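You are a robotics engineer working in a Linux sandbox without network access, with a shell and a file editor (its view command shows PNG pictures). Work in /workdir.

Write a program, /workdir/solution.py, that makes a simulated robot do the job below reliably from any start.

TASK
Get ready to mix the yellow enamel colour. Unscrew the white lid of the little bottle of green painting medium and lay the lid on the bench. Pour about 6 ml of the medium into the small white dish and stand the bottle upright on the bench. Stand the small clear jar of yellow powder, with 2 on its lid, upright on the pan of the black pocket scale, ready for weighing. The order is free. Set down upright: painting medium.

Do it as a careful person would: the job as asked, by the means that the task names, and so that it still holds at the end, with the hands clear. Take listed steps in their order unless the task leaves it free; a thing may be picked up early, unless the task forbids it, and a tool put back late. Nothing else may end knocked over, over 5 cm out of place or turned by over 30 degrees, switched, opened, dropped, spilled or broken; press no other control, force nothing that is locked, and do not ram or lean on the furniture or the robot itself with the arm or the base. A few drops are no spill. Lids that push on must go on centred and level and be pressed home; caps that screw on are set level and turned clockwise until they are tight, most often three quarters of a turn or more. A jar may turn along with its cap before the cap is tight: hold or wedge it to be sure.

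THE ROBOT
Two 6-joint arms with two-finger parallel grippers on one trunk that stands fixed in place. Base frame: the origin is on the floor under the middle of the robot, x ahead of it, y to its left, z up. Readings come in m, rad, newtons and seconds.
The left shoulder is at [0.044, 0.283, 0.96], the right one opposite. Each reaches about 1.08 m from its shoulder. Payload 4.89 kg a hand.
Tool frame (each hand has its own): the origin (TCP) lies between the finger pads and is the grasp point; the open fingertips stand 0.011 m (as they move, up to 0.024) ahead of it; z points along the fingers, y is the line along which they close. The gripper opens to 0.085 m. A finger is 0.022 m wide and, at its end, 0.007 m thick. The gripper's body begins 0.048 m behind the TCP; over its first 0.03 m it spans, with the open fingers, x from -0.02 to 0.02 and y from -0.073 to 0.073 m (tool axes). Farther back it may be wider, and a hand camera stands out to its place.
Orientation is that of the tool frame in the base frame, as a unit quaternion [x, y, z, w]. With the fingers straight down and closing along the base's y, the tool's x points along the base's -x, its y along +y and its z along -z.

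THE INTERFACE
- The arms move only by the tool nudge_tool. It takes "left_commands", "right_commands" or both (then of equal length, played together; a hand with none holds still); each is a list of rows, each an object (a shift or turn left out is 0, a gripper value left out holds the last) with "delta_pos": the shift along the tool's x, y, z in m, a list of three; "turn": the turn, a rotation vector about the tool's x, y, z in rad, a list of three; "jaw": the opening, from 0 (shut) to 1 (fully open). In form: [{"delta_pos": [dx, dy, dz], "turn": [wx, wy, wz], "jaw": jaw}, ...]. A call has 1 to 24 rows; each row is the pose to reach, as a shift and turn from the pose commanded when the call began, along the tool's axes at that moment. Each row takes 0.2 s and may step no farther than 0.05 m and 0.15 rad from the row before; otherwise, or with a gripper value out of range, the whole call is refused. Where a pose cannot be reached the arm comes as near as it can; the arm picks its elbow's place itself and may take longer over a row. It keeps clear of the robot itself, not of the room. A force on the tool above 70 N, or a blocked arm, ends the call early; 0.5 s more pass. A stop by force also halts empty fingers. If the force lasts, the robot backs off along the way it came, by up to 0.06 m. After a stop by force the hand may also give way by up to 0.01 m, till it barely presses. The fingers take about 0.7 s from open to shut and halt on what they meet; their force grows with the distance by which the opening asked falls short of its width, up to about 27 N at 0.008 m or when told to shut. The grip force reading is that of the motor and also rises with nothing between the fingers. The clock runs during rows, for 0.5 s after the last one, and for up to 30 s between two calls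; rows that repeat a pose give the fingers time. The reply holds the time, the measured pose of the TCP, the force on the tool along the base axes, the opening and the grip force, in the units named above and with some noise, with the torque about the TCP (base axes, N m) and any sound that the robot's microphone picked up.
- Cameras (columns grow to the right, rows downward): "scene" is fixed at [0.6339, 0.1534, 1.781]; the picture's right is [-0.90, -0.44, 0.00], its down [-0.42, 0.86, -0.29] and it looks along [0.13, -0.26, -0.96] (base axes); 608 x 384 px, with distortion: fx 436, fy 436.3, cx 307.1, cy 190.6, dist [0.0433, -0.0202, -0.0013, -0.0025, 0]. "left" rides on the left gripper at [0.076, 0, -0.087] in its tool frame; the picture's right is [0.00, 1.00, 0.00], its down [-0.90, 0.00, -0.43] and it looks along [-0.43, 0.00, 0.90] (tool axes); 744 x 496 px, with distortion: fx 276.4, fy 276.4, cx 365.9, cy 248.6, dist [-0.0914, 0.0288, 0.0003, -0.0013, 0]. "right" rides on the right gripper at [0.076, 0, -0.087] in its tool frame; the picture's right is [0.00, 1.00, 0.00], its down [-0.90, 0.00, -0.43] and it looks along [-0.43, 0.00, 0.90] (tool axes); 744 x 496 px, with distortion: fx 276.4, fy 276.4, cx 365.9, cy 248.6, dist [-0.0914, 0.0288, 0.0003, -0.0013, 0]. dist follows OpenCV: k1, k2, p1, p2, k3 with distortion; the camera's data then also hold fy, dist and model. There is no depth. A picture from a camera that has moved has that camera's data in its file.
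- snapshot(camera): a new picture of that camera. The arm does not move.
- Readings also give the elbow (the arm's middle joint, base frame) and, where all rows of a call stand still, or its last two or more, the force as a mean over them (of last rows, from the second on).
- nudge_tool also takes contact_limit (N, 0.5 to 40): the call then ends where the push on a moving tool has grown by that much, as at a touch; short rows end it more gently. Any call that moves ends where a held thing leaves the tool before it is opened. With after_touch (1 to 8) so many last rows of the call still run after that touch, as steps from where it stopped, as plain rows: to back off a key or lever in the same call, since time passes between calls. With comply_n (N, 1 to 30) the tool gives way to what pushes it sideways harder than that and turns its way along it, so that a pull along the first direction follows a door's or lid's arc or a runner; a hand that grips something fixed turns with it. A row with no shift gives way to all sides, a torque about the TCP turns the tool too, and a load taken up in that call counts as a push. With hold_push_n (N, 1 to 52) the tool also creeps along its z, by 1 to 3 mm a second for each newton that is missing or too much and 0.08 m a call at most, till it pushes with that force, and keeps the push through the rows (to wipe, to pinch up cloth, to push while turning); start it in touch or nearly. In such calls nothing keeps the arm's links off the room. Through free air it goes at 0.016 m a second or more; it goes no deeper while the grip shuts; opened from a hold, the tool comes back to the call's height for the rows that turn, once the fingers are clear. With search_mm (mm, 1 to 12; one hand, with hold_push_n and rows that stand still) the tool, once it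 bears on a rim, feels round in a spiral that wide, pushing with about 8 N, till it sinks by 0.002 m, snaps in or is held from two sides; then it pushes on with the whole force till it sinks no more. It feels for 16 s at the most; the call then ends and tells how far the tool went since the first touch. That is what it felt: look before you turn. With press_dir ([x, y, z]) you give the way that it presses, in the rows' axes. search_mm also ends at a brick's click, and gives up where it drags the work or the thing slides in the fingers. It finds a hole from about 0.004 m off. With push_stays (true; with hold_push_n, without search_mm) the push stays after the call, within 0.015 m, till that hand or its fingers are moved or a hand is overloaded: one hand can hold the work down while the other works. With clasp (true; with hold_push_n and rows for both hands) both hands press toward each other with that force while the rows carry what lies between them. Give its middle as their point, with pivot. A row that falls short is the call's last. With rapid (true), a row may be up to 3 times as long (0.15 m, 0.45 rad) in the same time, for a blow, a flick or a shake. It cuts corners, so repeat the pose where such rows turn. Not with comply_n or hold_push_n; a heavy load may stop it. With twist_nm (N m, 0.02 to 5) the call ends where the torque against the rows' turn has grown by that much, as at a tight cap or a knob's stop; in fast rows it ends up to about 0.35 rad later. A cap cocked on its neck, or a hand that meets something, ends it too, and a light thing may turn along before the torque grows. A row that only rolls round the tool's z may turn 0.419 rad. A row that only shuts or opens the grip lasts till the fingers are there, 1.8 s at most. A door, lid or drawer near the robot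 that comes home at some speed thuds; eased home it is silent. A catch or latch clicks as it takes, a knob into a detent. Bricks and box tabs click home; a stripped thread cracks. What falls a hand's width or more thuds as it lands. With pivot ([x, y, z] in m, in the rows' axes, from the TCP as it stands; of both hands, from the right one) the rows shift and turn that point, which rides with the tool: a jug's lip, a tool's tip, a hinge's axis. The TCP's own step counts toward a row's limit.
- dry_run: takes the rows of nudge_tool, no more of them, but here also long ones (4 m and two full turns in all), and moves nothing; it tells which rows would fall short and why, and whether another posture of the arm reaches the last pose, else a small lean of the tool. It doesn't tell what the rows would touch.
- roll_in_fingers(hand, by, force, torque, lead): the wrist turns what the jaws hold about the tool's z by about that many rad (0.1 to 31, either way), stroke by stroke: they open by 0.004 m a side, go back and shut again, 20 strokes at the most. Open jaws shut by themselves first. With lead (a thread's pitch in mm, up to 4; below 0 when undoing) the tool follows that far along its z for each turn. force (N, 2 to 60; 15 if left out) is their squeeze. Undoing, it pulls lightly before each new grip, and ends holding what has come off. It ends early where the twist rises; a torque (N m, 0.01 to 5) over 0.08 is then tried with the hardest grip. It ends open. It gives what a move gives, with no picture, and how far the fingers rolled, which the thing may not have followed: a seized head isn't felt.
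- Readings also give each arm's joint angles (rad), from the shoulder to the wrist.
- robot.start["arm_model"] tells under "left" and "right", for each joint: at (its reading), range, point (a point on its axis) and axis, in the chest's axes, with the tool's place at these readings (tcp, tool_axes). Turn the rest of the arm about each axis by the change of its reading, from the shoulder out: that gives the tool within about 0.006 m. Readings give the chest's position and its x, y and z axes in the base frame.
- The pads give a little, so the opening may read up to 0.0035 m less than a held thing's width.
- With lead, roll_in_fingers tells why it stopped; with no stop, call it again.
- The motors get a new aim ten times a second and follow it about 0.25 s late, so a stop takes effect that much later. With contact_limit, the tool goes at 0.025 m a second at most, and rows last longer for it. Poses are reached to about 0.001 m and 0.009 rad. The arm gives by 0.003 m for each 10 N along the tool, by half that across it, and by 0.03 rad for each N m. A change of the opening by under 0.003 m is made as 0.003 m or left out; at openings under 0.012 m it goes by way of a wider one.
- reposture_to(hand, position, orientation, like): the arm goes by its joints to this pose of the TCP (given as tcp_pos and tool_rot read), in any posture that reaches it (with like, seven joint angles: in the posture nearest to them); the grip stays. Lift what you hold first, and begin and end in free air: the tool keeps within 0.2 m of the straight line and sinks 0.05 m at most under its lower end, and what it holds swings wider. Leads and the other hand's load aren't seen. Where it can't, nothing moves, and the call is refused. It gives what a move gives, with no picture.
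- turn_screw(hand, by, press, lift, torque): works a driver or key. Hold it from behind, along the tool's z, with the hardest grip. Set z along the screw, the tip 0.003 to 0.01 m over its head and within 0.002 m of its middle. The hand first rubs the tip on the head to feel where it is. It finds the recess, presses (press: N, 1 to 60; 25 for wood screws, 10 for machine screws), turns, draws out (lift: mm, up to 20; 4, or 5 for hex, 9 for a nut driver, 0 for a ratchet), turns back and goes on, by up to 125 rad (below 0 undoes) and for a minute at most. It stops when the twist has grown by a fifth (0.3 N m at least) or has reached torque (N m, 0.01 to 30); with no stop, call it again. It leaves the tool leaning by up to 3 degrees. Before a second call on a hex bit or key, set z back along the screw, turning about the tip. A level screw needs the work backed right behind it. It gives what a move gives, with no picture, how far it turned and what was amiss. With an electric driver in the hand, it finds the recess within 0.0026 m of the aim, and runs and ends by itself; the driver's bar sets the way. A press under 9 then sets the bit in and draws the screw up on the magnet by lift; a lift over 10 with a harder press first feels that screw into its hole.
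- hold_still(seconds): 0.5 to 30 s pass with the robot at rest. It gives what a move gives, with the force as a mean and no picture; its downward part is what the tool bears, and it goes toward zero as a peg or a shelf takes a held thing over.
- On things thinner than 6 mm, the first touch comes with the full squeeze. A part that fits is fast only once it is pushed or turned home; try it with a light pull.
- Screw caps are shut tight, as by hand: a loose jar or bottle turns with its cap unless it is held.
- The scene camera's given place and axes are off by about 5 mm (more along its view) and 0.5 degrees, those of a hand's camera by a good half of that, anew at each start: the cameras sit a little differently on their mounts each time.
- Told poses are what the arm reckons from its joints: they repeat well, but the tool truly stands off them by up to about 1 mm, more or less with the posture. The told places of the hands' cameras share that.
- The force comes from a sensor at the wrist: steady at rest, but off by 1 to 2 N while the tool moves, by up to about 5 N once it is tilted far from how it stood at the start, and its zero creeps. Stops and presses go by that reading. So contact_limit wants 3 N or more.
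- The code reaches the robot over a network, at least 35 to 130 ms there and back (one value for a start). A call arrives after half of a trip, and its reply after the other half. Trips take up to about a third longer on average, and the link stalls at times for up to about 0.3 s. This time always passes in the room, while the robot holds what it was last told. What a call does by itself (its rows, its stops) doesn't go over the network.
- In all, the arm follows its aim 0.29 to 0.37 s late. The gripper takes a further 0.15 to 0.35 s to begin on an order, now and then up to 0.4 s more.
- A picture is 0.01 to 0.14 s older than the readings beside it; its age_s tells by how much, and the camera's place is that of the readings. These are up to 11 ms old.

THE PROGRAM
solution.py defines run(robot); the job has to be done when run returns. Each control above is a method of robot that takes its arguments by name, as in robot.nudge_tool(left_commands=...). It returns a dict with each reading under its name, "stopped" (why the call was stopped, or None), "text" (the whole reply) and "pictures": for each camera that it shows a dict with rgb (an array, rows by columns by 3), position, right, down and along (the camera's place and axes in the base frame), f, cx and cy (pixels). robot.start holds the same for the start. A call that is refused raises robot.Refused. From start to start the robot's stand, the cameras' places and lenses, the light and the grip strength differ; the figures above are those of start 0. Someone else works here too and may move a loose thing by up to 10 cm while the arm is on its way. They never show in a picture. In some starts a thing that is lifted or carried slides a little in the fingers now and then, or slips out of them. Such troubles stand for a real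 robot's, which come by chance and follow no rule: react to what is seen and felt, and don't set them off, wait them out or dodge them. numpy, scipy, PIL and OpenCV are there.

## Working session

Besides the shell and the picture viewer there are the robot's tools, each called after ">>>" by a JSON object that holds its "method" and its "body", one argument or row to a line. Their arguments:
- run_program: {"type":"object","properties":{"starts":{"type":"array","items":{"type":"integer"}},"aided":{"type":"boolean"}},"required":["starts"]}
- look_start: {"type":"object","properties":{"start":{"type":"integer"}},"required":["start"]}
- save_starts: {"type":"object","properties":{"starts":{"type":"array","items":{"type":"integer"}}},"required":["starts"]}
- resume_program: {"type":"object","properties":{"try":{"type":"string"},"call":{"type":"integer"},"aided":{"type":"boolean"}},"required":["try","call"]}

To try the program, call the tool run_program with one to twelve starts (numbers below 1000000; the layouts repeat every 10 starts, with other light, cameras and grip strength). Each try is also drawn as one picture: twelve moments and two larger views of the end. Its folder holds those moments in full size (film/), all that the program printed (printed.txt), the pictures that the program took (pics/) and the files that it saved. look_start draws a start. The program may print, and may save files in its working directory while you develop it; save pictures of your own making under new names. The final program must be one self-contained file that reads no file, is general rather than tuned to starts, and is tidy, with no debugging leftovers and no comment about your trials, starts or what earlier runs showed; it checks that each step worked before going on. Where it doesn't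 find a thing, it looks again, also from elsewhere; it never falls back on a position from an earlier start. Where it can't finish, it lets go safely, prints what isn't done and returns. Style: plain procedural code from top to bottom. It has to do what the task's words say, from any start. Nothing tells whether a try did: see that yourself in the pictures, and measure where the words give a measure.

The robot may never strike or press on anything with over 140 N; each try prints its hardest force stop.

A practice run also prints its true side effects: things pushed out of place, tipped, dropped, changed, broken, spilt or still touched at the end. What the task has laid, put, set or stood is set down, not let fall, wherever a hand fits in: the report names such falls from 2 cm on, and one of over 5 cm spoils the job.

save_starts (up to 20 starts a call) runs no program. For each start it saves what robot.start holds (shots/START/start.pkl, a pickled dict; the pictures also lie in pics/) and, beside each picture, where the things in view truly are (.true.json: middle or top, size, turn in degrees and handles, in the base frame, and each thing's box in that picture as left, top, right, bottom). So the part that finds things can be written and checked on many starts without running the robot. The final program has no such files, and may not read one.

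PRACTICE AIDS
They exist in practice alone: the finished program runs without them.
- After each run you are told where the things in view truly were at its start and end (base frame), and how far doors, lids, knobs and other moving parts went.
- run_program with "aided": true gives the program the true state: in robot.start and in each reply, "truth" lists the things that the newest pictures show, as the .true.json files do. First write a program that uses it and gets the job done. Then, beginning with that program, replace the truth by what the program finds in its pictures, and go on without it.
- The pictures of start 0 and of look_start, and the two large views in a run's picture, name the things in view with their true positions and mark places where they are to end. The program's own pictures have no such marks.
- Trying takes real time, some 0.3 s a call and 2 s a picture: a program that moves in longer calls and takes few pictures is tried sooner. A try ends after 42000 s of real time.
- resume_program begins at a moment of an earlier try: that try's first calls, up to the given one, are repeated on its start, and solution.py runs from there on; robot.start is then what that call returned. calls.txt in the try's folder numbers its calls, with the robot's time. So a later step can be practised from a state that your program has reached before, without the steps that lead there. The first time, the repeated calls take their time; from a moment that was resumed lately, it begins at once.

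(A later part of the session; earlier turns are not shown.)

View /workdir/pics/m.png

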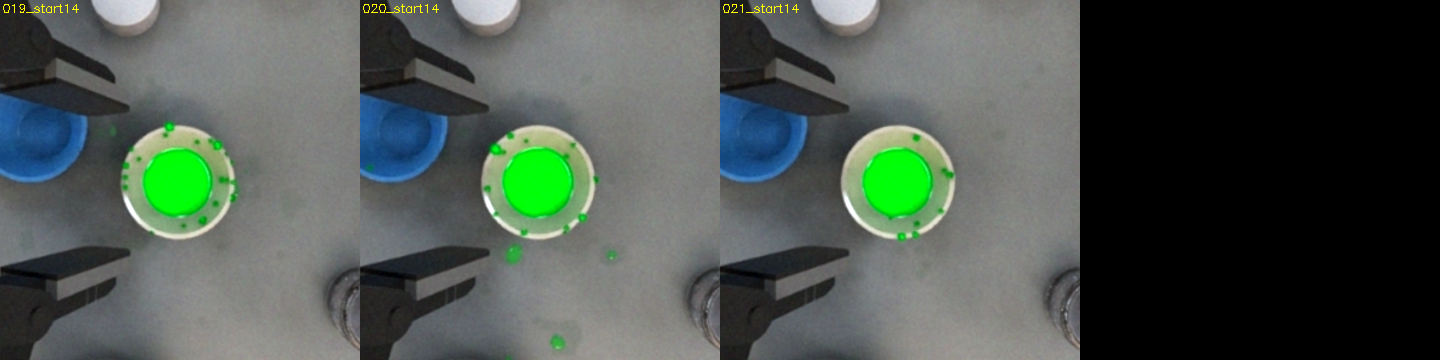

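```bash
cd /workdir; ls; ls src dev; wc -l src/*; cat dev/build.sh; cat src/a_head.py src/b_cam.py
```

```text
__pycache__
dev
pics
runs
shots
solution.py
src
start0
dev:
base.py
build.sh
cal.py
e1.py
e2.py
e3.py
e4.py
e5.py
e6.py
e7.py
e8.py
e9.py
fix.pkl
fix2.pkl
geo.py
h.py
kin.py
lv.py
meas.py
mkexp.py
mont.py
pourev.py
t1.py
t2.py
t3.py
t4.py
t5.py
tagm.py
v1.py
v2.py
v3.py
v4.py
x1.py

src:
a_head.py
b_cam.py
c_see.py
d_find.py
e_plan.py
f_move.py
g_task.py
z_dev.py
  110 src/a_head.py
  133 src/b_cam.py
   68 src/c_see.py
  127 src/d_find.py
  192 src/e_plan.py
   60 src/f_move.py
  269 src/g_task.py
   47 src/z_dev.py
 1006 total
#!/bin/bash
# build.sh [dev]
cd /workdir/src
if [ "$1" = dev ]; then cat [a-z]_*.py > ../solution.py; else cat [a-y]_*.py > ../solution.py; fi
python3 -m py_compile ../solution.py && wc -l ../solution.py
"""Gets the yellow enamel colour ready for mixing.

The jar of yellow powder goes onto the pan of the scale. Then the left hand holds the
bottle of medium while the right hand unscrews the lid and lays it down, and the left
hand pours the dose into the white dish and stands the bottle on the bench.

Lengths are in metres, angles in radians and volumes in millilitres. The place of a
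thing is the middle of its foot.
"""
import itertools
import math

import cv2
import numpy as np
from scipy import ndimage
from scipy.optimize import brentq, least_squares
from scipy.spatial.transform import Rotation

DOSE = 6.0

BOTTLE_RADIUS, BOTTLE_HEIGHT, BORE_RADIUS, BOTTLE_FLOOR = 0.014, 0.050, 0.0125, 0.002
LID_RADIUS, LID_HEIGHT, LID_TOP, LID_PITCH = 0.016, 0.011, 0.052, 0.0025
JAR_RADIUS, JAR_HEIGHT, POWDER_RADIUS, POWDER_HEIGHT = 0.0185, 0.018, 0.015, 0.009
DISH_RADIUS, DISH_HEIGHT, DISH_FLOOR, DISH_FLOOR_RADIUS, DISH_FLARE = 0.025, 0.020, 0.002, 0.013, 0.556
SCALE_LENGTH, SCALE_WIDTH, SCALE_HEIGHT, PAN_HEIGHT, PAN_OFFSET = 0.135, 0.095, 0.015, 0.019, 0.020
SIZES = {"bottle": (LID_RADIUS, LID_TOP), "lid": (LID_RADIUS, LID_HEIGHT), "jar": (JAR_RADIUS, JAR_HEIGHT),
         "dish": (DISH_RADIUS, DISH_HEIGHT), "pan": (SCALE_WIDTH / 2, PAN_HEIGHT)}

LIP_BULGE = 0.0015   # how high the medium stands over the lip when it stops running
POUR_SHORT = 0.010   # the lip stays this far short of the dish's middle, as the stream runs ahead
CARRY_GAP = 0.012    # room under a carried thing
SIDE_HEADING, SIDE_LEAN = math.radians(-103), math.radians(69)
SIDE_OPENING, STAND_OFF = 0.048, 0.06

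# The left hand's poses for looking round (x, y, height, heading, lean); the right hand mirrors them.
LOOKOUTS = ((0.66, 0.24, 0.23, 180, -25), (0.76, 0.16, 0.24, 180, 0), (0.72, 0.06, 0.22, 140, -20),
            (0.73, 0.10, 0.20, 90, 20), (0.77, 0.20, 0.20, 235, 20), (0.82, 0.20, 0.22, 265, 35))

FULL_OPENING = 0.085
MAP_CELL = 0.003
UP = np.array([0.0, 0.0, 1.0])
LEVEL = np.array([1.0, 1.0, 0.0])
SIDE = {"left": 1, "right": -1}

NOW = {}     # the newest readings
WORLD = {}   # what has been measured of the cameras and the bench
PLACES = {}  # where each thing of the job was last seen or put


# ---------------------------------------------------------------- geometry

def toward(heading):
    """The level unit vector of a heading, or of each of several."""
    return np.stack([np.cos(heading), np.sin(heading), np.zeros_like(heading)], -1)


def turned(vector):
    return cv2.Rodrigues(np.array(vector, float))[0]


def turn_between(first, second):
    """The rotation vector, in the first axes, that leads to the second."""
    return Rotation.from_matrix(first.T @ second).as_rotvec()


def apart(a, b):
    """The distance between places, seen from above."""
    return np.linalg.norm((a - b) * LEVEL, axis=-1)


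def at_height(position, height):
    return position * LEVEL + height * UP


def tool_axes(heading, lean=0.0):
    """Fingers that lean from straight down toward the heading, the camera on that side."""
    z = math.sin(lean) * toward(heading) - math.cos(lean) * UP
    x = math.cos(lean) * toward(heading) + math.sin(lean) * UP
    return np.column_stack([x, np.cross(z, x), z])


def note(reply):
    NOW.update(reply)
    return reply


def pose(hand):
    return np.array(NOW[hand + "_tcp_pos"], float), Rotation.from_quat(NOW[hand + "_tool_rot"]).as_matrix()


def opening(hand):
    return NOW[hand + "_grip_width"]


AROUND = toward(np.linspace(0, 2 * math.pi, 72, endpoint=False))
DOWN = tool_axes(math.pi)


def line(start, goal, step=0.035, turn=0.12):
    """Poses from one to another. They turn by way of the rest pose, so the wrist never winds up."""
    first, last = turn_between(DOWN, start[1]), turn_between(DOWN, goal[1])
    count = math.ceil(max(np.linalg.norm(goal[0] - start[0]) / step, np.linalg.norm(last - first) / turn, 1))
    return [(start[0] + share * (goal[0] - start[0]), DOWN @ turned(first + share * (last - first)))
            for share in np.arange(1, count + 1) / count]


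def path(corners, step=0.035, turn=0.12):
    return [one for start, goal in zip(corners, corners[1:]) for one in line(start, goal, step, turn)]


# ---------------------------------------------------------------- cameras

def project(picture, points):
    seen = (points - picture["place"]) @ picture["axes"] @ picture["lens"].T
    return seen[..., :2] / np.maximum(seen[..., 2:], 1e-6)


def rays(picture, pixels):
    pixels = np.concatenate([pixels, np.ones_like(pixels[..., :1])], -1)
    return pixels @ np.linalg.inv(picture["lens"]).T @ picture["axes"].T


def sample(picture, image, points):
    """The values of a one-channel image where the points show; NaN where they don't."""
    pixels = project(picture, points)
    image = np.where(picture["clear"], image, np.nan)
    return ndimage.map_coordinates(image, [pixels[..., 1], pixels[..., 0]], order=1, cval=np.nan)


def develop(shot, camera):
    """Takes the distortion out of a shot and marks what the fingers leave clear."""
    lens = np.array([[shot["f"], 0, shot["cx"]], [0, shot.get("fy", shot["f"]), shot["cy"]], [0, 0, 1]])
    rows, columns = shot["rgb"].shape[:2]
    maps = cv2.initUndistortRectifyMap(lens, np.array(shot.get("dist", np.zeros(5))), None, lens,
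                                       (columns, rows), cv2.CV_32FC1)
    picture = {"rgb": cv2.remap(shot["rgb"].astype(np.float32), *maps, cv2.INTER_CUBIC).clip(1, 255),
               "clear": np.ones((rows, columns), bool), "lens": lens, "place": np.array(shot["position"]),
               "axes": np.column_stack([shot["right"], shot["down"], shot["along"]])}
    if camera in SIDE:
        position, axes = pose(camera)
        eye = (picture["place"] - position) @ axes
        sight = rays(picture, np.dstack(np.meshgrid(np.arange(columns), np.arange(rows)))) @ axes
        passes = eye + sight * (0.012 - eye[0]) / np.minimum(sight[..., :1], -1e-6)
        aside = abs(passes[..., 1]) - opening(camera) / 2
        behind = fingertip(opening(camera)) - passes[..., 2]
        picture["clear"] = ((behind < -0.009) | (aside > 0.02 + 0.6 * behind)
                            | (aside < -0.13 * opening(camera)) & (behind < 0.045))
    return picture


def fingertip(width):
    """How far the fingertips stand ahead of the TCP at an opening."""
    return 0.024 - 0.013 * (width / FULL_OPENING) ** 2.5


def remount(picture, error):
    """The picture with its camera shifted and turned in its own axes."""
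    return dict(picture, place=picture["place"] + picture["axes"] @ error[:3],
                axes=picture["axes"] @ turned(error[3:]))


def crossing(first, first_pixels, second, second_pixels):
    """Where pairs of rays meet, by how much they miss each other, and how far off that is."""
    u, v = rays(first, first_pixels), rays(second, second_pixels)
    normal = np.cross(u, v)
    size = np.linalg.norm(normal, axis=1) + 1e-9
    base = second["place"] - first["place"]
    depths = np.array([(np.cross(base, w) * normal).sum(1) / size ** 2 for w in (v, u)])
    return first["place"] + depths[0][:, None] * u, normal @ base / size, depths


def match_views(pictures, farthest):
    """For each two pictures, their numbers and the pixels at which they show the same points."""
    sift = cv2.SIFT_create(contrastThreshold=0.02, enable_precise_upscale=True)
    features = []
    for picture in pictures:
        grey = cv2.normalize(picture["rgb"].mean(2), None, 0, 255, cv2.NORM_MINMAX, cv2.CV_8U)
        marks = [mark for mark in sift.detect(grey, picture["clear"].astype(np.uint8)) if mark.size < 12]
        marks, looks = sift.compute(grey, marks)
        features.append((np.array([mark.pt for mark in marks]), looks))
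    pairs = []
    for i, j in itertools.combinations(range(len(pictures)), 2):
        if min(len(features[i][0]), len(features[j][0])) < 2:
            continue
        matches = [best for best, rival in cv2.BFMatcher().knnMatch(features[i][1], features[j][1], 2)
                   if best.distance < 0.8 * rival.distance]
        here = features[i][0][[match.queryIdx for match in matches]]
        there = features[j][0][[match.trainIdx for match in matches]]
        _, miss, depths = crossing(pictures[i], here, pictures[j], there)
        good = (abs(miss) < 0.015) & (depths.min(0) > 0.14) & (depths.max(0) < farthest)
        pairs.append((i, here[good], j, there[good]))
    if sum(len(pair[1]) for pair in pairs) < 5:
        raise RuntimeError("the cameras show too little of the bench")
    return pairs


def calibrate(pictures):
    """The error of a camera's mount that makes its views agree, and the points they share."""
    pairs = match_views(pictures, 0.55)

    def crossings(error):
        views = [remount(picture, error) for picture in pictures]
        return [crossing(views[i], here, views[j], there) for i, here, j, there in pairs]

    def misses(error):
        pixels = [miss / np.hypot(*depths) * pictures[0]["lens"][0, 0] for _, miss, depths in crossings(error)]
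        return np.concatenate(pixels + [error[:3] / 0.01, error[3:] / 0.02])

    error = np.zeros(6)
    for slack in (2.0, 0.3):
        error = least_squares(misses, error, loss="cauchy", f_scale=slack, x_scale=0.003).x
    points = np.vstack([found[0] for found in crossings(error)])
    return error, points[abs(misses(error)[:-6]) < 0.5]


def top_view(picture, corner, shape, cell, image=None):
    """A level plane as seen from straight above (rows along x, columns along y), and where it shows."""
    plane = np.column_stack([[0, cell, 0], [cell, 0, 0], corner - picture["place"]])
    warp = picture["lens"] @ picture["axes"].T @ plane
    flags = cv2.WARP_INVERSE_MAP | cv2.INTER_LINEAR
    view = cv2.warpPerspective(picture["rgb"] if image is None else image, warp, shape[::-1], flags=flags,
                               borderMode=cv2.BORDER_REPLICATE)
    shows = cv2.warpPerspective(picture["clear"].astype(np.uint8), warp, shape[::-1], flags=flags)
    ahead = warp[2, 1] * np.arange(shape[0])[:, None] + warp[2, 0] * np.arange(shape[1]) + warp[2, 2]
    return view, (shows > 0) & (ahead > 0)


def snapshot(robot, hand):
    return develop(note(robot.snapshot(camera=hand))["pictures"][hand], hand)


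def correct(picture, hand):
    """Takes the mount's error and the colour cast out, so that the bench comes out near (1, 1, 1)."""
    rgb = picture["rgb"] / WORLD[hand + " cast"]
    grey = rgb.mean(2)[picture["clear"]]
    exposure = np.median(grey[grey > 0.65 * np.percentile(grey, 70)])
    return dict(remount(picture, WORLD[hand + " mount"]), rgb=rgb / exposure)


def look(robot, hand):
    return correct(snapshot(robot, hand), hand)
```

```bash
cd /workdir; cat src/c_see.py src/d_find.py
```

```text
# ---------------------------------------------------------------- seeing

def brightness(rgb):
    return np.log(rgb.mean(-1) + 0.1)


def greenness(rgb):
    return (rgb[..., 1] - np.maximum(rgb[..., 0], rgb[..., 2])) / (rgb[..., 1] + 0.1)


def yellowness(rgb):
    """Positive for yellow, negative for tan, orange and green."""
    red, green, blue = rgb[..., 0], rgb[..., 1], rgb[..., 2]
    return (green - blue - 2 * abs(red - green - 0.35 * (green - blue))) / (green + 0.1)


def disc(radius, cell):
    span = np.arange(-round(radius / cell), round(radius / cell) + 1) * cell
    return (np.hypot(span[:, None], span) <= radius + cell / 4).astype(np.uint8)


def disc_mean(image, radius, cell):
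    kernel = disc(radius, cell)
    return cv2.filter2D(image.astype(np.float32), -1, kernel / kernel.sum())


def clutter(picture):
    """1 where a picture shows something other than wide, smooth, grey bench."""
    logs = np.log(cv2.GaussianBlur(picture["rgb"], (0, 0), 1.0) + 0.1)
    grey = logs.mean(2)
    edges = np.hypot(cv2.Sobel(grey, -1, 1, 0), cv2.Sobel(grey, -1, 0, 1)) / 8
    tint = np.hypot(logs[..., 0] - logs[..., 1], logs[..., 2] - logs[..., 1])
    marked = ((edges > 0.028) | (tint > 0.12) | (grey < -0.5)).astype(np.uint8)
    marked = cv2.morphologyEx(marked, cv2.MORPH_CLOSE, np.ones((5, 5))) > 0
    patches, _ = ndimage.label(~marked)
    marked |= np.bincount(patches.ravel())[patches] < 0.03 * patches.size
    return marked.astype(np.float32)


def map_bench(pictures):
    """Maps where the bench is bare and how tall the things on it stand."""
    corner, shape = WORLD["grid"][0, 0], WORLD["grid"].shape[:2]
    layers = []
    for picture in pictures:
        logs = np.log(cv2.GaussianBlur(picture["rgb"], (0, 0), 1.0) + 0.1)
        grey = logs.mean(2)
        layers.append(np.dstack([clutter(picture), grey - 0.7 * cv2.GaussianBlur(grey, (0, 0), 3),
                                 logs[..., 0] - grey, logs[..., 2] - grey]))
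    heights = np.arange(0, 0.12, 0.004)
    solid, discord = [np.ones(shape, bool)], []
    for height in heights:
        views, shows = map(np.array, zip(*(top_view(picture, corner + height * UP, shape, MAP_CELL, layer)
                                           for picture, layer in zip(pictures, layers))))
        count = shows.sum(0)
        mean = (views * shows[..., None]).sum(0) / np.maximum(count, 1)[..., None]
        spread = (abs(views - mean)[..., 1:].sum(-1) * shows).sum(0) / np.maximum(count - 1, 1)
        solid.append(solid[-1] & ((mean[..., 0] >= 0.79) | (count == 0)))
        discord.append(np.where(solid[-1], cv2.blur(np.where(count > 2, spread, 1) * (1 + 8 * height), (7, 7)), np.inf))
    patches, _ = ndimage.label(ndimage.binary_opening(~solid[1], iterations=2))
    bare = patches == 1 + np.bincount(patches.ravel())[1:].argmax()
    tall = ndimage.median_filter(heights[np.argmin(discord, 0)] + 0.002 * solid[1], 3)
    tall[:bare.any(1).argmax()] = 0
    for name in ("jar", "bottle", "dish"):
        own = apart(WORLD["grid"], PLACES[name]) < SIZES[name][0] + 0.01
        bare[own], tall[own] = True, 0
    WORLD.update(bare=bare, tall=tall)


def plane_of(pictures, middle, reach, cell):
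    """A square of places round a middle, and a function that averages a cue over its top views."""
    span = np.arange(-round(reach / cell), round(reach / cell) + 1) * cell
    places = middle + np.dstack(np.meshgrid(span, span, [0], indexing="ij"))

    def gather(height, cue):
        total, count = 0, 0
        for picture in pictures:
            view, shows = top_view(picture, places[0, 0] + height * UP, places.shape[:2], cell)
            total, count = total + cue(view) * shows, count + shows
        return (total / np.maximum(count, max(1, len(pictures) / 4))).astype(np.float32)

    return places, gather


def rim_match(gather, height, radius, cell):
    """How much of a bright disc's edge shows round each place, up to 1."""
    def slopes(view):
        slope = np.array(np.gradient(cv2.GaussianBlur(brightness(view), (0, 0), 0.0008 / cell), cell))
        return slope / (np.hypot(*slope) + 25)

    span = np.arange(-round(radius / cell) - 3, round(radius / cell) + 4) * cell
    outward = np.array(np.meshgrid(span, span, indexing="ij"))
    ring = np.exp(-((np.hypot(*outward) - radius) / (0.7 * cell)) ** 2)
    return -sum(cv2.filter2D(slope, -1, way * ring / ring.sum() / radius)
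                for slope, way in zip(gather(height, slopes), outward))


def colourless(view):
    return (np.ptp(view, axis=2) < 0.2 * view.max(2)) & (view.min(2) > 0.6)


def match_bottle(gather, cell):
    green = disc_mean(gather(0.005, lambda view: greenness(view) > 0.15), BORE_RADIUS, cell)
    white = disc_mean(gather(LID_TOP, colourless), 0.8 * LID_RADIUS, cell)
    return rim_match(gather, LID_TOP, LID_RADIUS, cell) * (green > 0.15) * (white > 0.7)


def match_lid(gather, cell):
    white = disc_mean(gather(LID_HEIGHT, colourless), 0.8 * LID_RADIUS, cell)
    return rim_match(gather, LID_HEIGHT, LID_RADIUS, cell) * (white > 0.9)


def match_dish(gather, cell):
    white = gather(DISH_HEIGHT, lambda view: colourless(view) | (greenness(view) > 0.1))
    return rim_match(gather, DISH_HEIGHT, DISH_RADIUS, cell) * (disc_mean(white, 0.8 * DISH_RADIUS, cell) > 0.6)


def match_jar(gather, cell):
    yellow = gather(POWDER_HEIGHT, lambda view: yellowness(cv2.GaussianBlur(view, (0, 0), 0.001 / cell)) > 0.12)
    yellow = cv2.morphologyEx(yellow, cv2.MORPH_CLOSE, disc(POWDER_RADIUS, cell))
    inner, outer = disc_mean(yellow, POWDER_RADIUS, cell), disc_mean(yellow, 2 * POWDER_RADIUS, cell)
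    return 2 * inner - 4 * outer


def match_pan(gather, cell):
    """The scale is a dark slab on lighter ground, with its pale green display beside the pan."""
    dark = gather(SCALE_HEIGHT, lambda view: np.clip((0.8 - view.max(2)) / 0.25, 0, 1))
    pale = gather(SCALE_HEIGHT, lambda view: (greenness(view) > 0.03) & (view.min(2) > 0.6))
    span = np.arange(-round(0.115 / cell), round(0.115 / cell) + 1) * cell
    best = 0
    for way in AROUND:
        along, across = span[:, None] * way[0] + span * way[1], span * way[0] - span[:, None] * way[1]
        beyond = np.maximum(abs(along - PAN_OFFSET) - SCALE_LENGTH / 2, abs(across) - SCALE_WIDTH / 2)
        frame, ground, display = (cv2.filter2D(image, -1, part / part.sum()) for image, part in (
            (dark, abs(beyond + 0.003) < 0.003), (dark, abs(beyond - 0.007) < 0.005),
            (pale, (abs(along - 0.066) < 0.006) & (abs(across) < 0.018))))
        best = np.maximum(best, (frame - ground) * np.minimum(2 * display, 1))
    return best


MATCHES = {"bottle": (match_bottle, 0.6), "lid": (match_lid, 0.55), "jar": (match_jar, 0.3),
           "dish": (match_dish, 0.6), "pan": (match_pan, 0.45)}


def best_match(name, pictures, middle, reach, cell):
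    """The score and the place of the best match of a thing within reach of a middle."""
    places, gather = plane_of(pictures, middle, reach + 2.2 * SIZES[name][0], cell)
    scores = np.where(apart(places, middle) <= reach, MATCHES[name][0](gather, cell), -1)
    return scores.max(), places.reshape(-1, 3)[scores.argmax()]


def spot(name, pictures, middle, reach):
    """Notes where a thing stands, if the pictures show it within reach of a middle."""
    score, place = best_match(name, pictures, middle, reach, 0.002)
    if name != "pan":
        score, place = best_match(name, pictures, place, 0.005, 0.0005)
    if score >= MATCHES[name][1] and apart(place, middle) < reach - 0.003:
        PLACES[name] = place
        return True
    return False


def still_there(robot, hand, name):
    return spot(name, [look(robot, hand)], PLACES[name], 0.012)


def green_edge(picture, lines):
    """The index along a bundle of lines at which the medium's green ends; None if there's none."""
    green = sample(picture, picture["rgb"][..., 1] - picture["rgb"][..., ::2].max(2), lines)
    profile = np.median(np.nan_to_num(green).clip(0), 0)
    if profile.max() < 0.15:
        return None
    return ndimage.gaussian_filter1d(profile, 6, order=1).argmin()


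def fill_level(robot):
    """The height of the medium in the open bottle, which stands between the left fingers."""
    note(robot.hold_still(seconds=1.0))
    picture = dict(look(robot, "left"), clear=True)
    away = PLACES["bottle"] - picture["place"]
    far_wall = PLACES["bottle"] + BORE_RADIUS * toward(math.atan2(away[1], away[0]) + np.linspace(-0.5, 0.5, 15))
    heights = np.arange(0, BOTTLE_HEIGHT, 0.0001)
    edge = green_edge(picture, far_wall[:, None] + heights[:, None] * UP)
    return None if edge is None else heights[edge]


def pool_volume(picture):
    """The volume of medium in the dish, from how far it stands up the flaring wall."""
    radii = np.arange(0.004, DISH_RADIUS - 0.002, 0.0001)
    depths = np.maximum(radii - DISH_FLOOR_RADIUS, 0) / DISH_FLARE
    edge = green_edge(picture, PLACES["dish"] + radii[:, None] * AROUND[:, None] + (DISH_FLOOR + depths[:, None]) * UP)
    if edge is None:
        return 0.0
    return 1e6 * math.pi / 3 / DISH_FLARE * max(radii[edge] ** 3 - DISH_FLOOR_RADIUS ** 3, 0)
```

```bash
cd /workdir; cat src/e_plan.py src/f_move.py
```

```text
# ---------------------------------------------------------------- planning

def arm_shape(hand, joints):
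    """The TCP, the tool's axes, and each joint's point and axis, in the base frame."""
    model = NOW["arm_model"][hand]
    turn, shift = np.array(NOW["chest axes"]).T, np.array(NOW["chest position"])
    points, axes = [], []
    for point, axis, angle in zip(model["point"], model["axis"], joints - model["at"]):
        points.append(turn @ point + shift)
        axes.append(turn @ axis)
        step = turned(axes[-1] * angle)
        turn, shift = step @ turn, step @ (shift - points[-1]) + points[-1]
    return turn @ model["tcp"] + shift, turn @ np.array(model["tool_axes"]).T, np.array(points), np.array(axes)


def reachable(hand, position, axes):
    """Whether the arm gets to a pose with its elbow bent and its forearm well over the bench."""
    model = NOW["arm_model"][hand]
    joints = np.array(model["at"], float)
    whole_turn = turn_between(DOWN, axes)
    for step in range(1, 45):
        tcp, tool, points, hinges = arm_shape(hand, joints)
        aim = DOWN @ turned(whole_turn * min(step / 10, 1))
        miss = np.concatenate([position - tcp, 0.3 * tool @ turn_between(tool, aim)])
        if step >= 10 and np.linalg.norm(miss) < 0.0005:
            low, high = np.array(model["range"]).T
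            return bool(np.all(abs(joints - (low + high) / 2) <= 0.49 * (high - low)) and joints[3] > 0.2
                        and abs(math.sin(joints[5])) > 0.25 and points[4, 2] > WORLD["bench"] + 0.125)
        levers = np.vstack([np.cross(hinges, tcp - points).T, 0.3 * hinges.T])
        change = levers.T @ np.linalg.solve(levers @ levers.T + 1e-4 * np.eye(6), miss)
        joints += change / max(1, abs(change).max() / 0.3)
    return False


def box_points(low, high):
    spans = [np.linspace(a, b, math.ceil((b - a) / 0.007) + 1) for a, b in zip(low, high)]
    points = np.array(list(itertools.product(*spans)))
    return points[((points == low) | (points == high)).any(1)]


def hand_points(width):
    """Points on the gripper and its camera at an opening, in the tool frame."""
    pad, tip = width / 2, fingertip(width)
    half = np.vstack([box_points((-0.011, pad, tip - 0.02), (0.011, pad + 0.008, tip)),
                      box_points((-0.013, pad, tip - 0.04), (0.013, pad + 0.02, tip - 0.02)),
                      box_points((-0.018, 0, -0.048), (0.018, pad + 0.032, tip - 0.04)),
                      box_points((-0.02, 0, -0.078), (0.02, pad / 2 + 0.052, -0.048)),
                      box_points((-0.038, 0, -0.13), (0.038, 0.055, -0.078)),
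                      box_points((0.038, 0, -0.12), (0.095, 0.025, -0.078))])
    return np.vstack([half, half * [1, -1, 1]])


def relief(*without):
    """How tall things stand over the bench, a little widened, leaving out those named."""
    tall = WORLD["tall"]
    for name, place in PLACES.items():
        if name not in without:
            radius, height = SIZES[name]
            tall = np.where(apart(WORLD["grid"], place) < radius, place[2] + height - WORLD["bench"], tall)
    return cv2.dilate(tall, disc(0.006, MAP_CELL))


def under(chart, points):
    """A map's values beneath points."""
    cells = (points - WORLD["grid"][0, 0]) / MAP_CELL
    return ndimage.map_coordinates(chart, [cells[..., 0], cells[..., 1]], order=0, mode="nearest")


def crowding(tall, points):
    """How deep points come within 4 mm of the things on the bench, summed over the points."""
    tops = under(tall, points)
    return ((tops + WORLD["bench"] + 0.004 - points[..., 2]) * (tops > 0.003)).clip(0).sum()


def free_spots(room, near, *without):
    """Places with bare bench all round them, the nearest first."""
    bare = WORLD["bare"] & (relief(*without) < 0.003)
    roomy = ndimage.distance_transform_edt(np.pad(bare, 1))[1:-1, 1:-1] * MAP_CELL > room
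    spots = WORLD["grid"][::3, ::3][roomy[::3, ::3]]
    return spots[np.argsort(apart(spots, near))]


def top_grip_height(name):
    """The height of the TCP over the foot of a thing held from above."""
    radius, height = SIZES[name]
    return max(height - 0.014, 0.002) + fingertip(2 * radius)


def top_grip(hand, name, place):
    """The tool's axes that leave most room round a thing held from above; None if it's out of reach."""
    position = place + top_grip_height(name) * UP
    if not (reachable(hand, position, DOWN) and reachable(hand, position + 0.07 * UP, DOWN)):
        return None
    tall, points = relief(name), hand_points(2 * SIZES[name][0] + 0.018)
    turn = min(np.radians(np.arange(-90, 91, 15)), key=lambda turn: 0.001 * abs(turn) + crowding(
        tall, position + points @ tool_axes(math.pi + turn).T))
    return tool_axes(math.pi + turn)


def side_grip(place):
    """How crowded the left hand's best grip round a bottle at a place is, and that grip's heading."""
    tall, points = relief("bottle"), hand_points(SIDE_OPENING)
    options = []
    for swing in np.radians(np.arange(-64, 65, 8)):
        position, axes = side_pose(place, SIDE_HEADING + swing)
        way_in = [position - back * axes[:, 2] for back in (0, 0.02, 0.04, STAND_OFF)]
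        crowded = max(crowding(tall, tcp + points @ axes.T) for tcp in way_in)
        options.append((crowded + 0.02 * abs(swing), crowded, SIDE_HEADING + swing, way_in, axes))
    if reachable("right", place + 0.11 * UP, DOWN):
        for _, crowded, heading, way_in, axes in sorted(options, key=lambda option: option[0]):
            if reachable("left", way_in[0], axes) and reachable("left", way_in[-1], axes):
                return crowded, heading
    return math.inf, None


def side_pose(place, heading):
    axes = tool_axes(heading, SIDE_LEAN)
    return place + 0.02 * UP - 0.014 * axes[:, 2], axes


def route(name, foot, start, goal, step, turn):
    """Poses that carry a thing, whose foot is given in the tool frame, from a pose to above another.

    The way bends once to keep over bare bench, and rises only as high as is needed to clear things.
    """
    radius, tall = SIZES[name][0], relief(name)
    widened = cv2.dilate(tall, disc(radius, MAP_CELL))
    taken = ((widened > 0.003) | ~WORLD["bare"]) + 30 * widened
    bends = WORLD["grid"][::4, ::4].reshape(-1, 3)
    shares = np.linspace(0, 1, 40)[:, None, None]
    legs = [bends + shares * (position + axes @ foot - bends) for position, axes in (start, goal)]
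    best = sum(apart(leg[0], leg[-1]) * (1 + 2 * under(taken, leg).mean(0)) for leg in legs).argmin()
    bend = (at_height(bends[best] - start[1] @ foot, start[0][2]), start[1])
    way = [start] + line(start, bend, step, turn) + line(bend, goal, step, turn)
    body = np.vstack([hand_points(2 * radius), foot, foot + radius * AROUND @ start[1]])
    heights = [(under(tall, position + body @ axes.T) - body @ axes[2]).max() for position, axes in way]
    heights = WORLD["bench"] + CARRY_GAP + ndimage.maximum_filter1d(heights, 5)
    heights[-1] = max(heights[-1], goal[0][2])
    return path([start] + [(at_height(position, height), axes) for (position, axes), height in zip(way, heights)],
                1.2 * step, 1.2 * turn)


def tilt_for(level):
    """The tilt at which the bottle keeps as much medium as fills it to a level."""
    across = np.linspace(-BORE_RADIUS, BORE_RADIUS, 101)
    chords = np.sqrt(np.maximum(BORE_RADIUS ** 2 - across ** 2, 0))

    def surplus(tilt):
        surface = BOTTLE_HEIGHT + LIP_BULGE / math.cos(tilt) - (BORE_RADIUS - across) * math.tan(tilt)
        return np.average(surface.clip(BOTTLE_FLOOR, BOTTLE_HEIGHT), weights=chords) - level

    steepest = math.radians(89)
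    return brentq(surplus, 0, steepest) if surplus(steepest) < 0 else steepest


def pour_poses(tall, grip, heading, spin, tilts):
    """The left hand's poses that tilt the bottle toward a heading with its lip low over the dish.

    The grip is the TCP's offset from the upright bottle's foot, and the tool's axes. The hand
    points by the spin to one side of the heading. Also gives the height of the lip at each tilt.
    """
    offset, axes = grip
    yaw = turned((heading + spin - math.atan2(axes[1, 2], axes[0, 2])) * UP)
    lip = BOTTLE_HEIGHT * UP + BOTTLE_RADIUS * toward(heading)
    wall = BOTTLE_RADIUS * AROUND[::2, None] + np.linspace(0, BOTTLE_HEIGHT, 51)[:, None] * UP
    body = np.vstack([wall.reshape(-1, 3), (offset + hand_points(2 * BOTTLE_RADIUS) @ axes.T) @ yaw.T]) - lip
    aim = PLACES["dish"] - POUR_SHORT * toward(heading)
    poses, heights = [], []
    for tilt in tilts:
        tip = turned(tilt * np.cross(UP, toward(heading)))
        points = aim + body @ tip.T
        tops = np.maximum(under(tall, points), DISH_HEIGHT * (apart(points, PLACES["dish"]) < DISH_RADIUS + 0.001))
        heights.append((WORLD["bench"] + tops + 0.003 - points[:, 2]).max())
        poses.append((aim + tip @ (yaw @ offset - lip), tip @ yaw @ axes))
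    heights = np.maximum.accumulate(heights[::-1])[::-1]
    return [(position + height * UP, axes) for (position, axes), height in zip(poses, heights)], heights


def plan_pour(grip, tilts, flowing):
    """Of the pours within reach, the poses of that with the lowest lip while the medium flows."""
    tall = relief("bottle", "dish")
    own = math.atan2(grip[1][1, 2], grip[1][0, 2])
    options = []
    for swing, spin in itertools.product(np.radians(np.arange(-70, 71, 10)), np.radians(np.arange(-48, 49, 6))):
        poses, heights = pour_poses(tall, grip, own + swing, spin, [0, flowing, tilts[-1]])
        options.append((heights[1:].mean() + 0.002 * abs(swing) + 0.006 * abs(spin), own + swing, spin, poses))
    for _, heading, spin, poses in sorted(options, key=lambda option: option[0]):
        if all(reachable("left", *one) for one in poses[::-1]):
            return pour_poses(tall, grip, heading, spin, tilts)[0]
    raise RuntimeError("the dish is out of reach")


# ---------------------------------------------------------------- moving

def follow(robot, hand, poses, **options):
    """Takes a hand through poses. True if nothing stopped it."""
    for first in range(0, len(poses), 24):
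        here, axes = pose(hand)
        rows = [{"delta_pos": ((position - here) @ axes).tolist(), "turn": turn_between(axes, aim).tolist()}
                for position, aim in poses[first:first + 24]]
        if note(robot.nudge_tool(**{hand + "_commands": rows}, **options))["stopped"]:
            return False
    return True


def move(robot, hand, position, axes=None, step=0.035, turn=0.12, **options):
    goal = (position, pose(hand)[1] if axes is None else axes)
    return follow(robot, hand, line(pose(hand), goal, step, turn), **options)


def travel(robot, hand, position, axes):
    """Takes an empty hand up, across above the things on the bench, and down to a pose."""
    here, present = pose(hand)
    safe = WORLD["bench"] + 0.125
    corners = [(here, present), (at_height(here, max(here[2], safe)), present),
               (at_height(position, max(position[2], safe)), axes), (position, axes)]
    if not follow(robot, hand, path(corners)):
        raise RuntimeError(f"the {hand} arm was stopped on its way")


def rest_position(hand):
    return np.array([0.46, 0.4 * SIDE[hand], WORLD["bench"] + 0.3])


def park(robot, hand):
    if np.linalg.norm(pose(hand)[0] - rest_position(hand)) > 0.02:
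        travel(robot, hand, rest_position(hand), DOWN)


def set_opening(robot, hand, width):
    note(robot.nudge_tool(**{hand + "_commands": [{"jaw": width / FULL_OPENING}]}))


def holds(hand, radius):
    return abs(opening(hand) - 2 * radius) < 0.004 and NOW[hand + "_finger_force"] > 5


def lower(robot, hand, height, radius):
    """Lowers a held thing till it bears, which should be with the TCP at a height. True if it does."""
    here = pose(hand)[0]
    if here[2] > height + 0.016:
        move(robot, hand, at_height(here, height + 0.016), step=0.004, contact_limit=4)
    touch = math.inf
    for _ in range(4):
        if not holds(hand, radius) or move(robot, hand, at_height(here, height - 0.008), step=0.001, contact_limit=3):
            return False
        before, touch = touch, pose(hand)[0][2]
        if touch < height + 0.0015 or before - touch < 0.0015:
            return holds(hand, radius)
    return False
```

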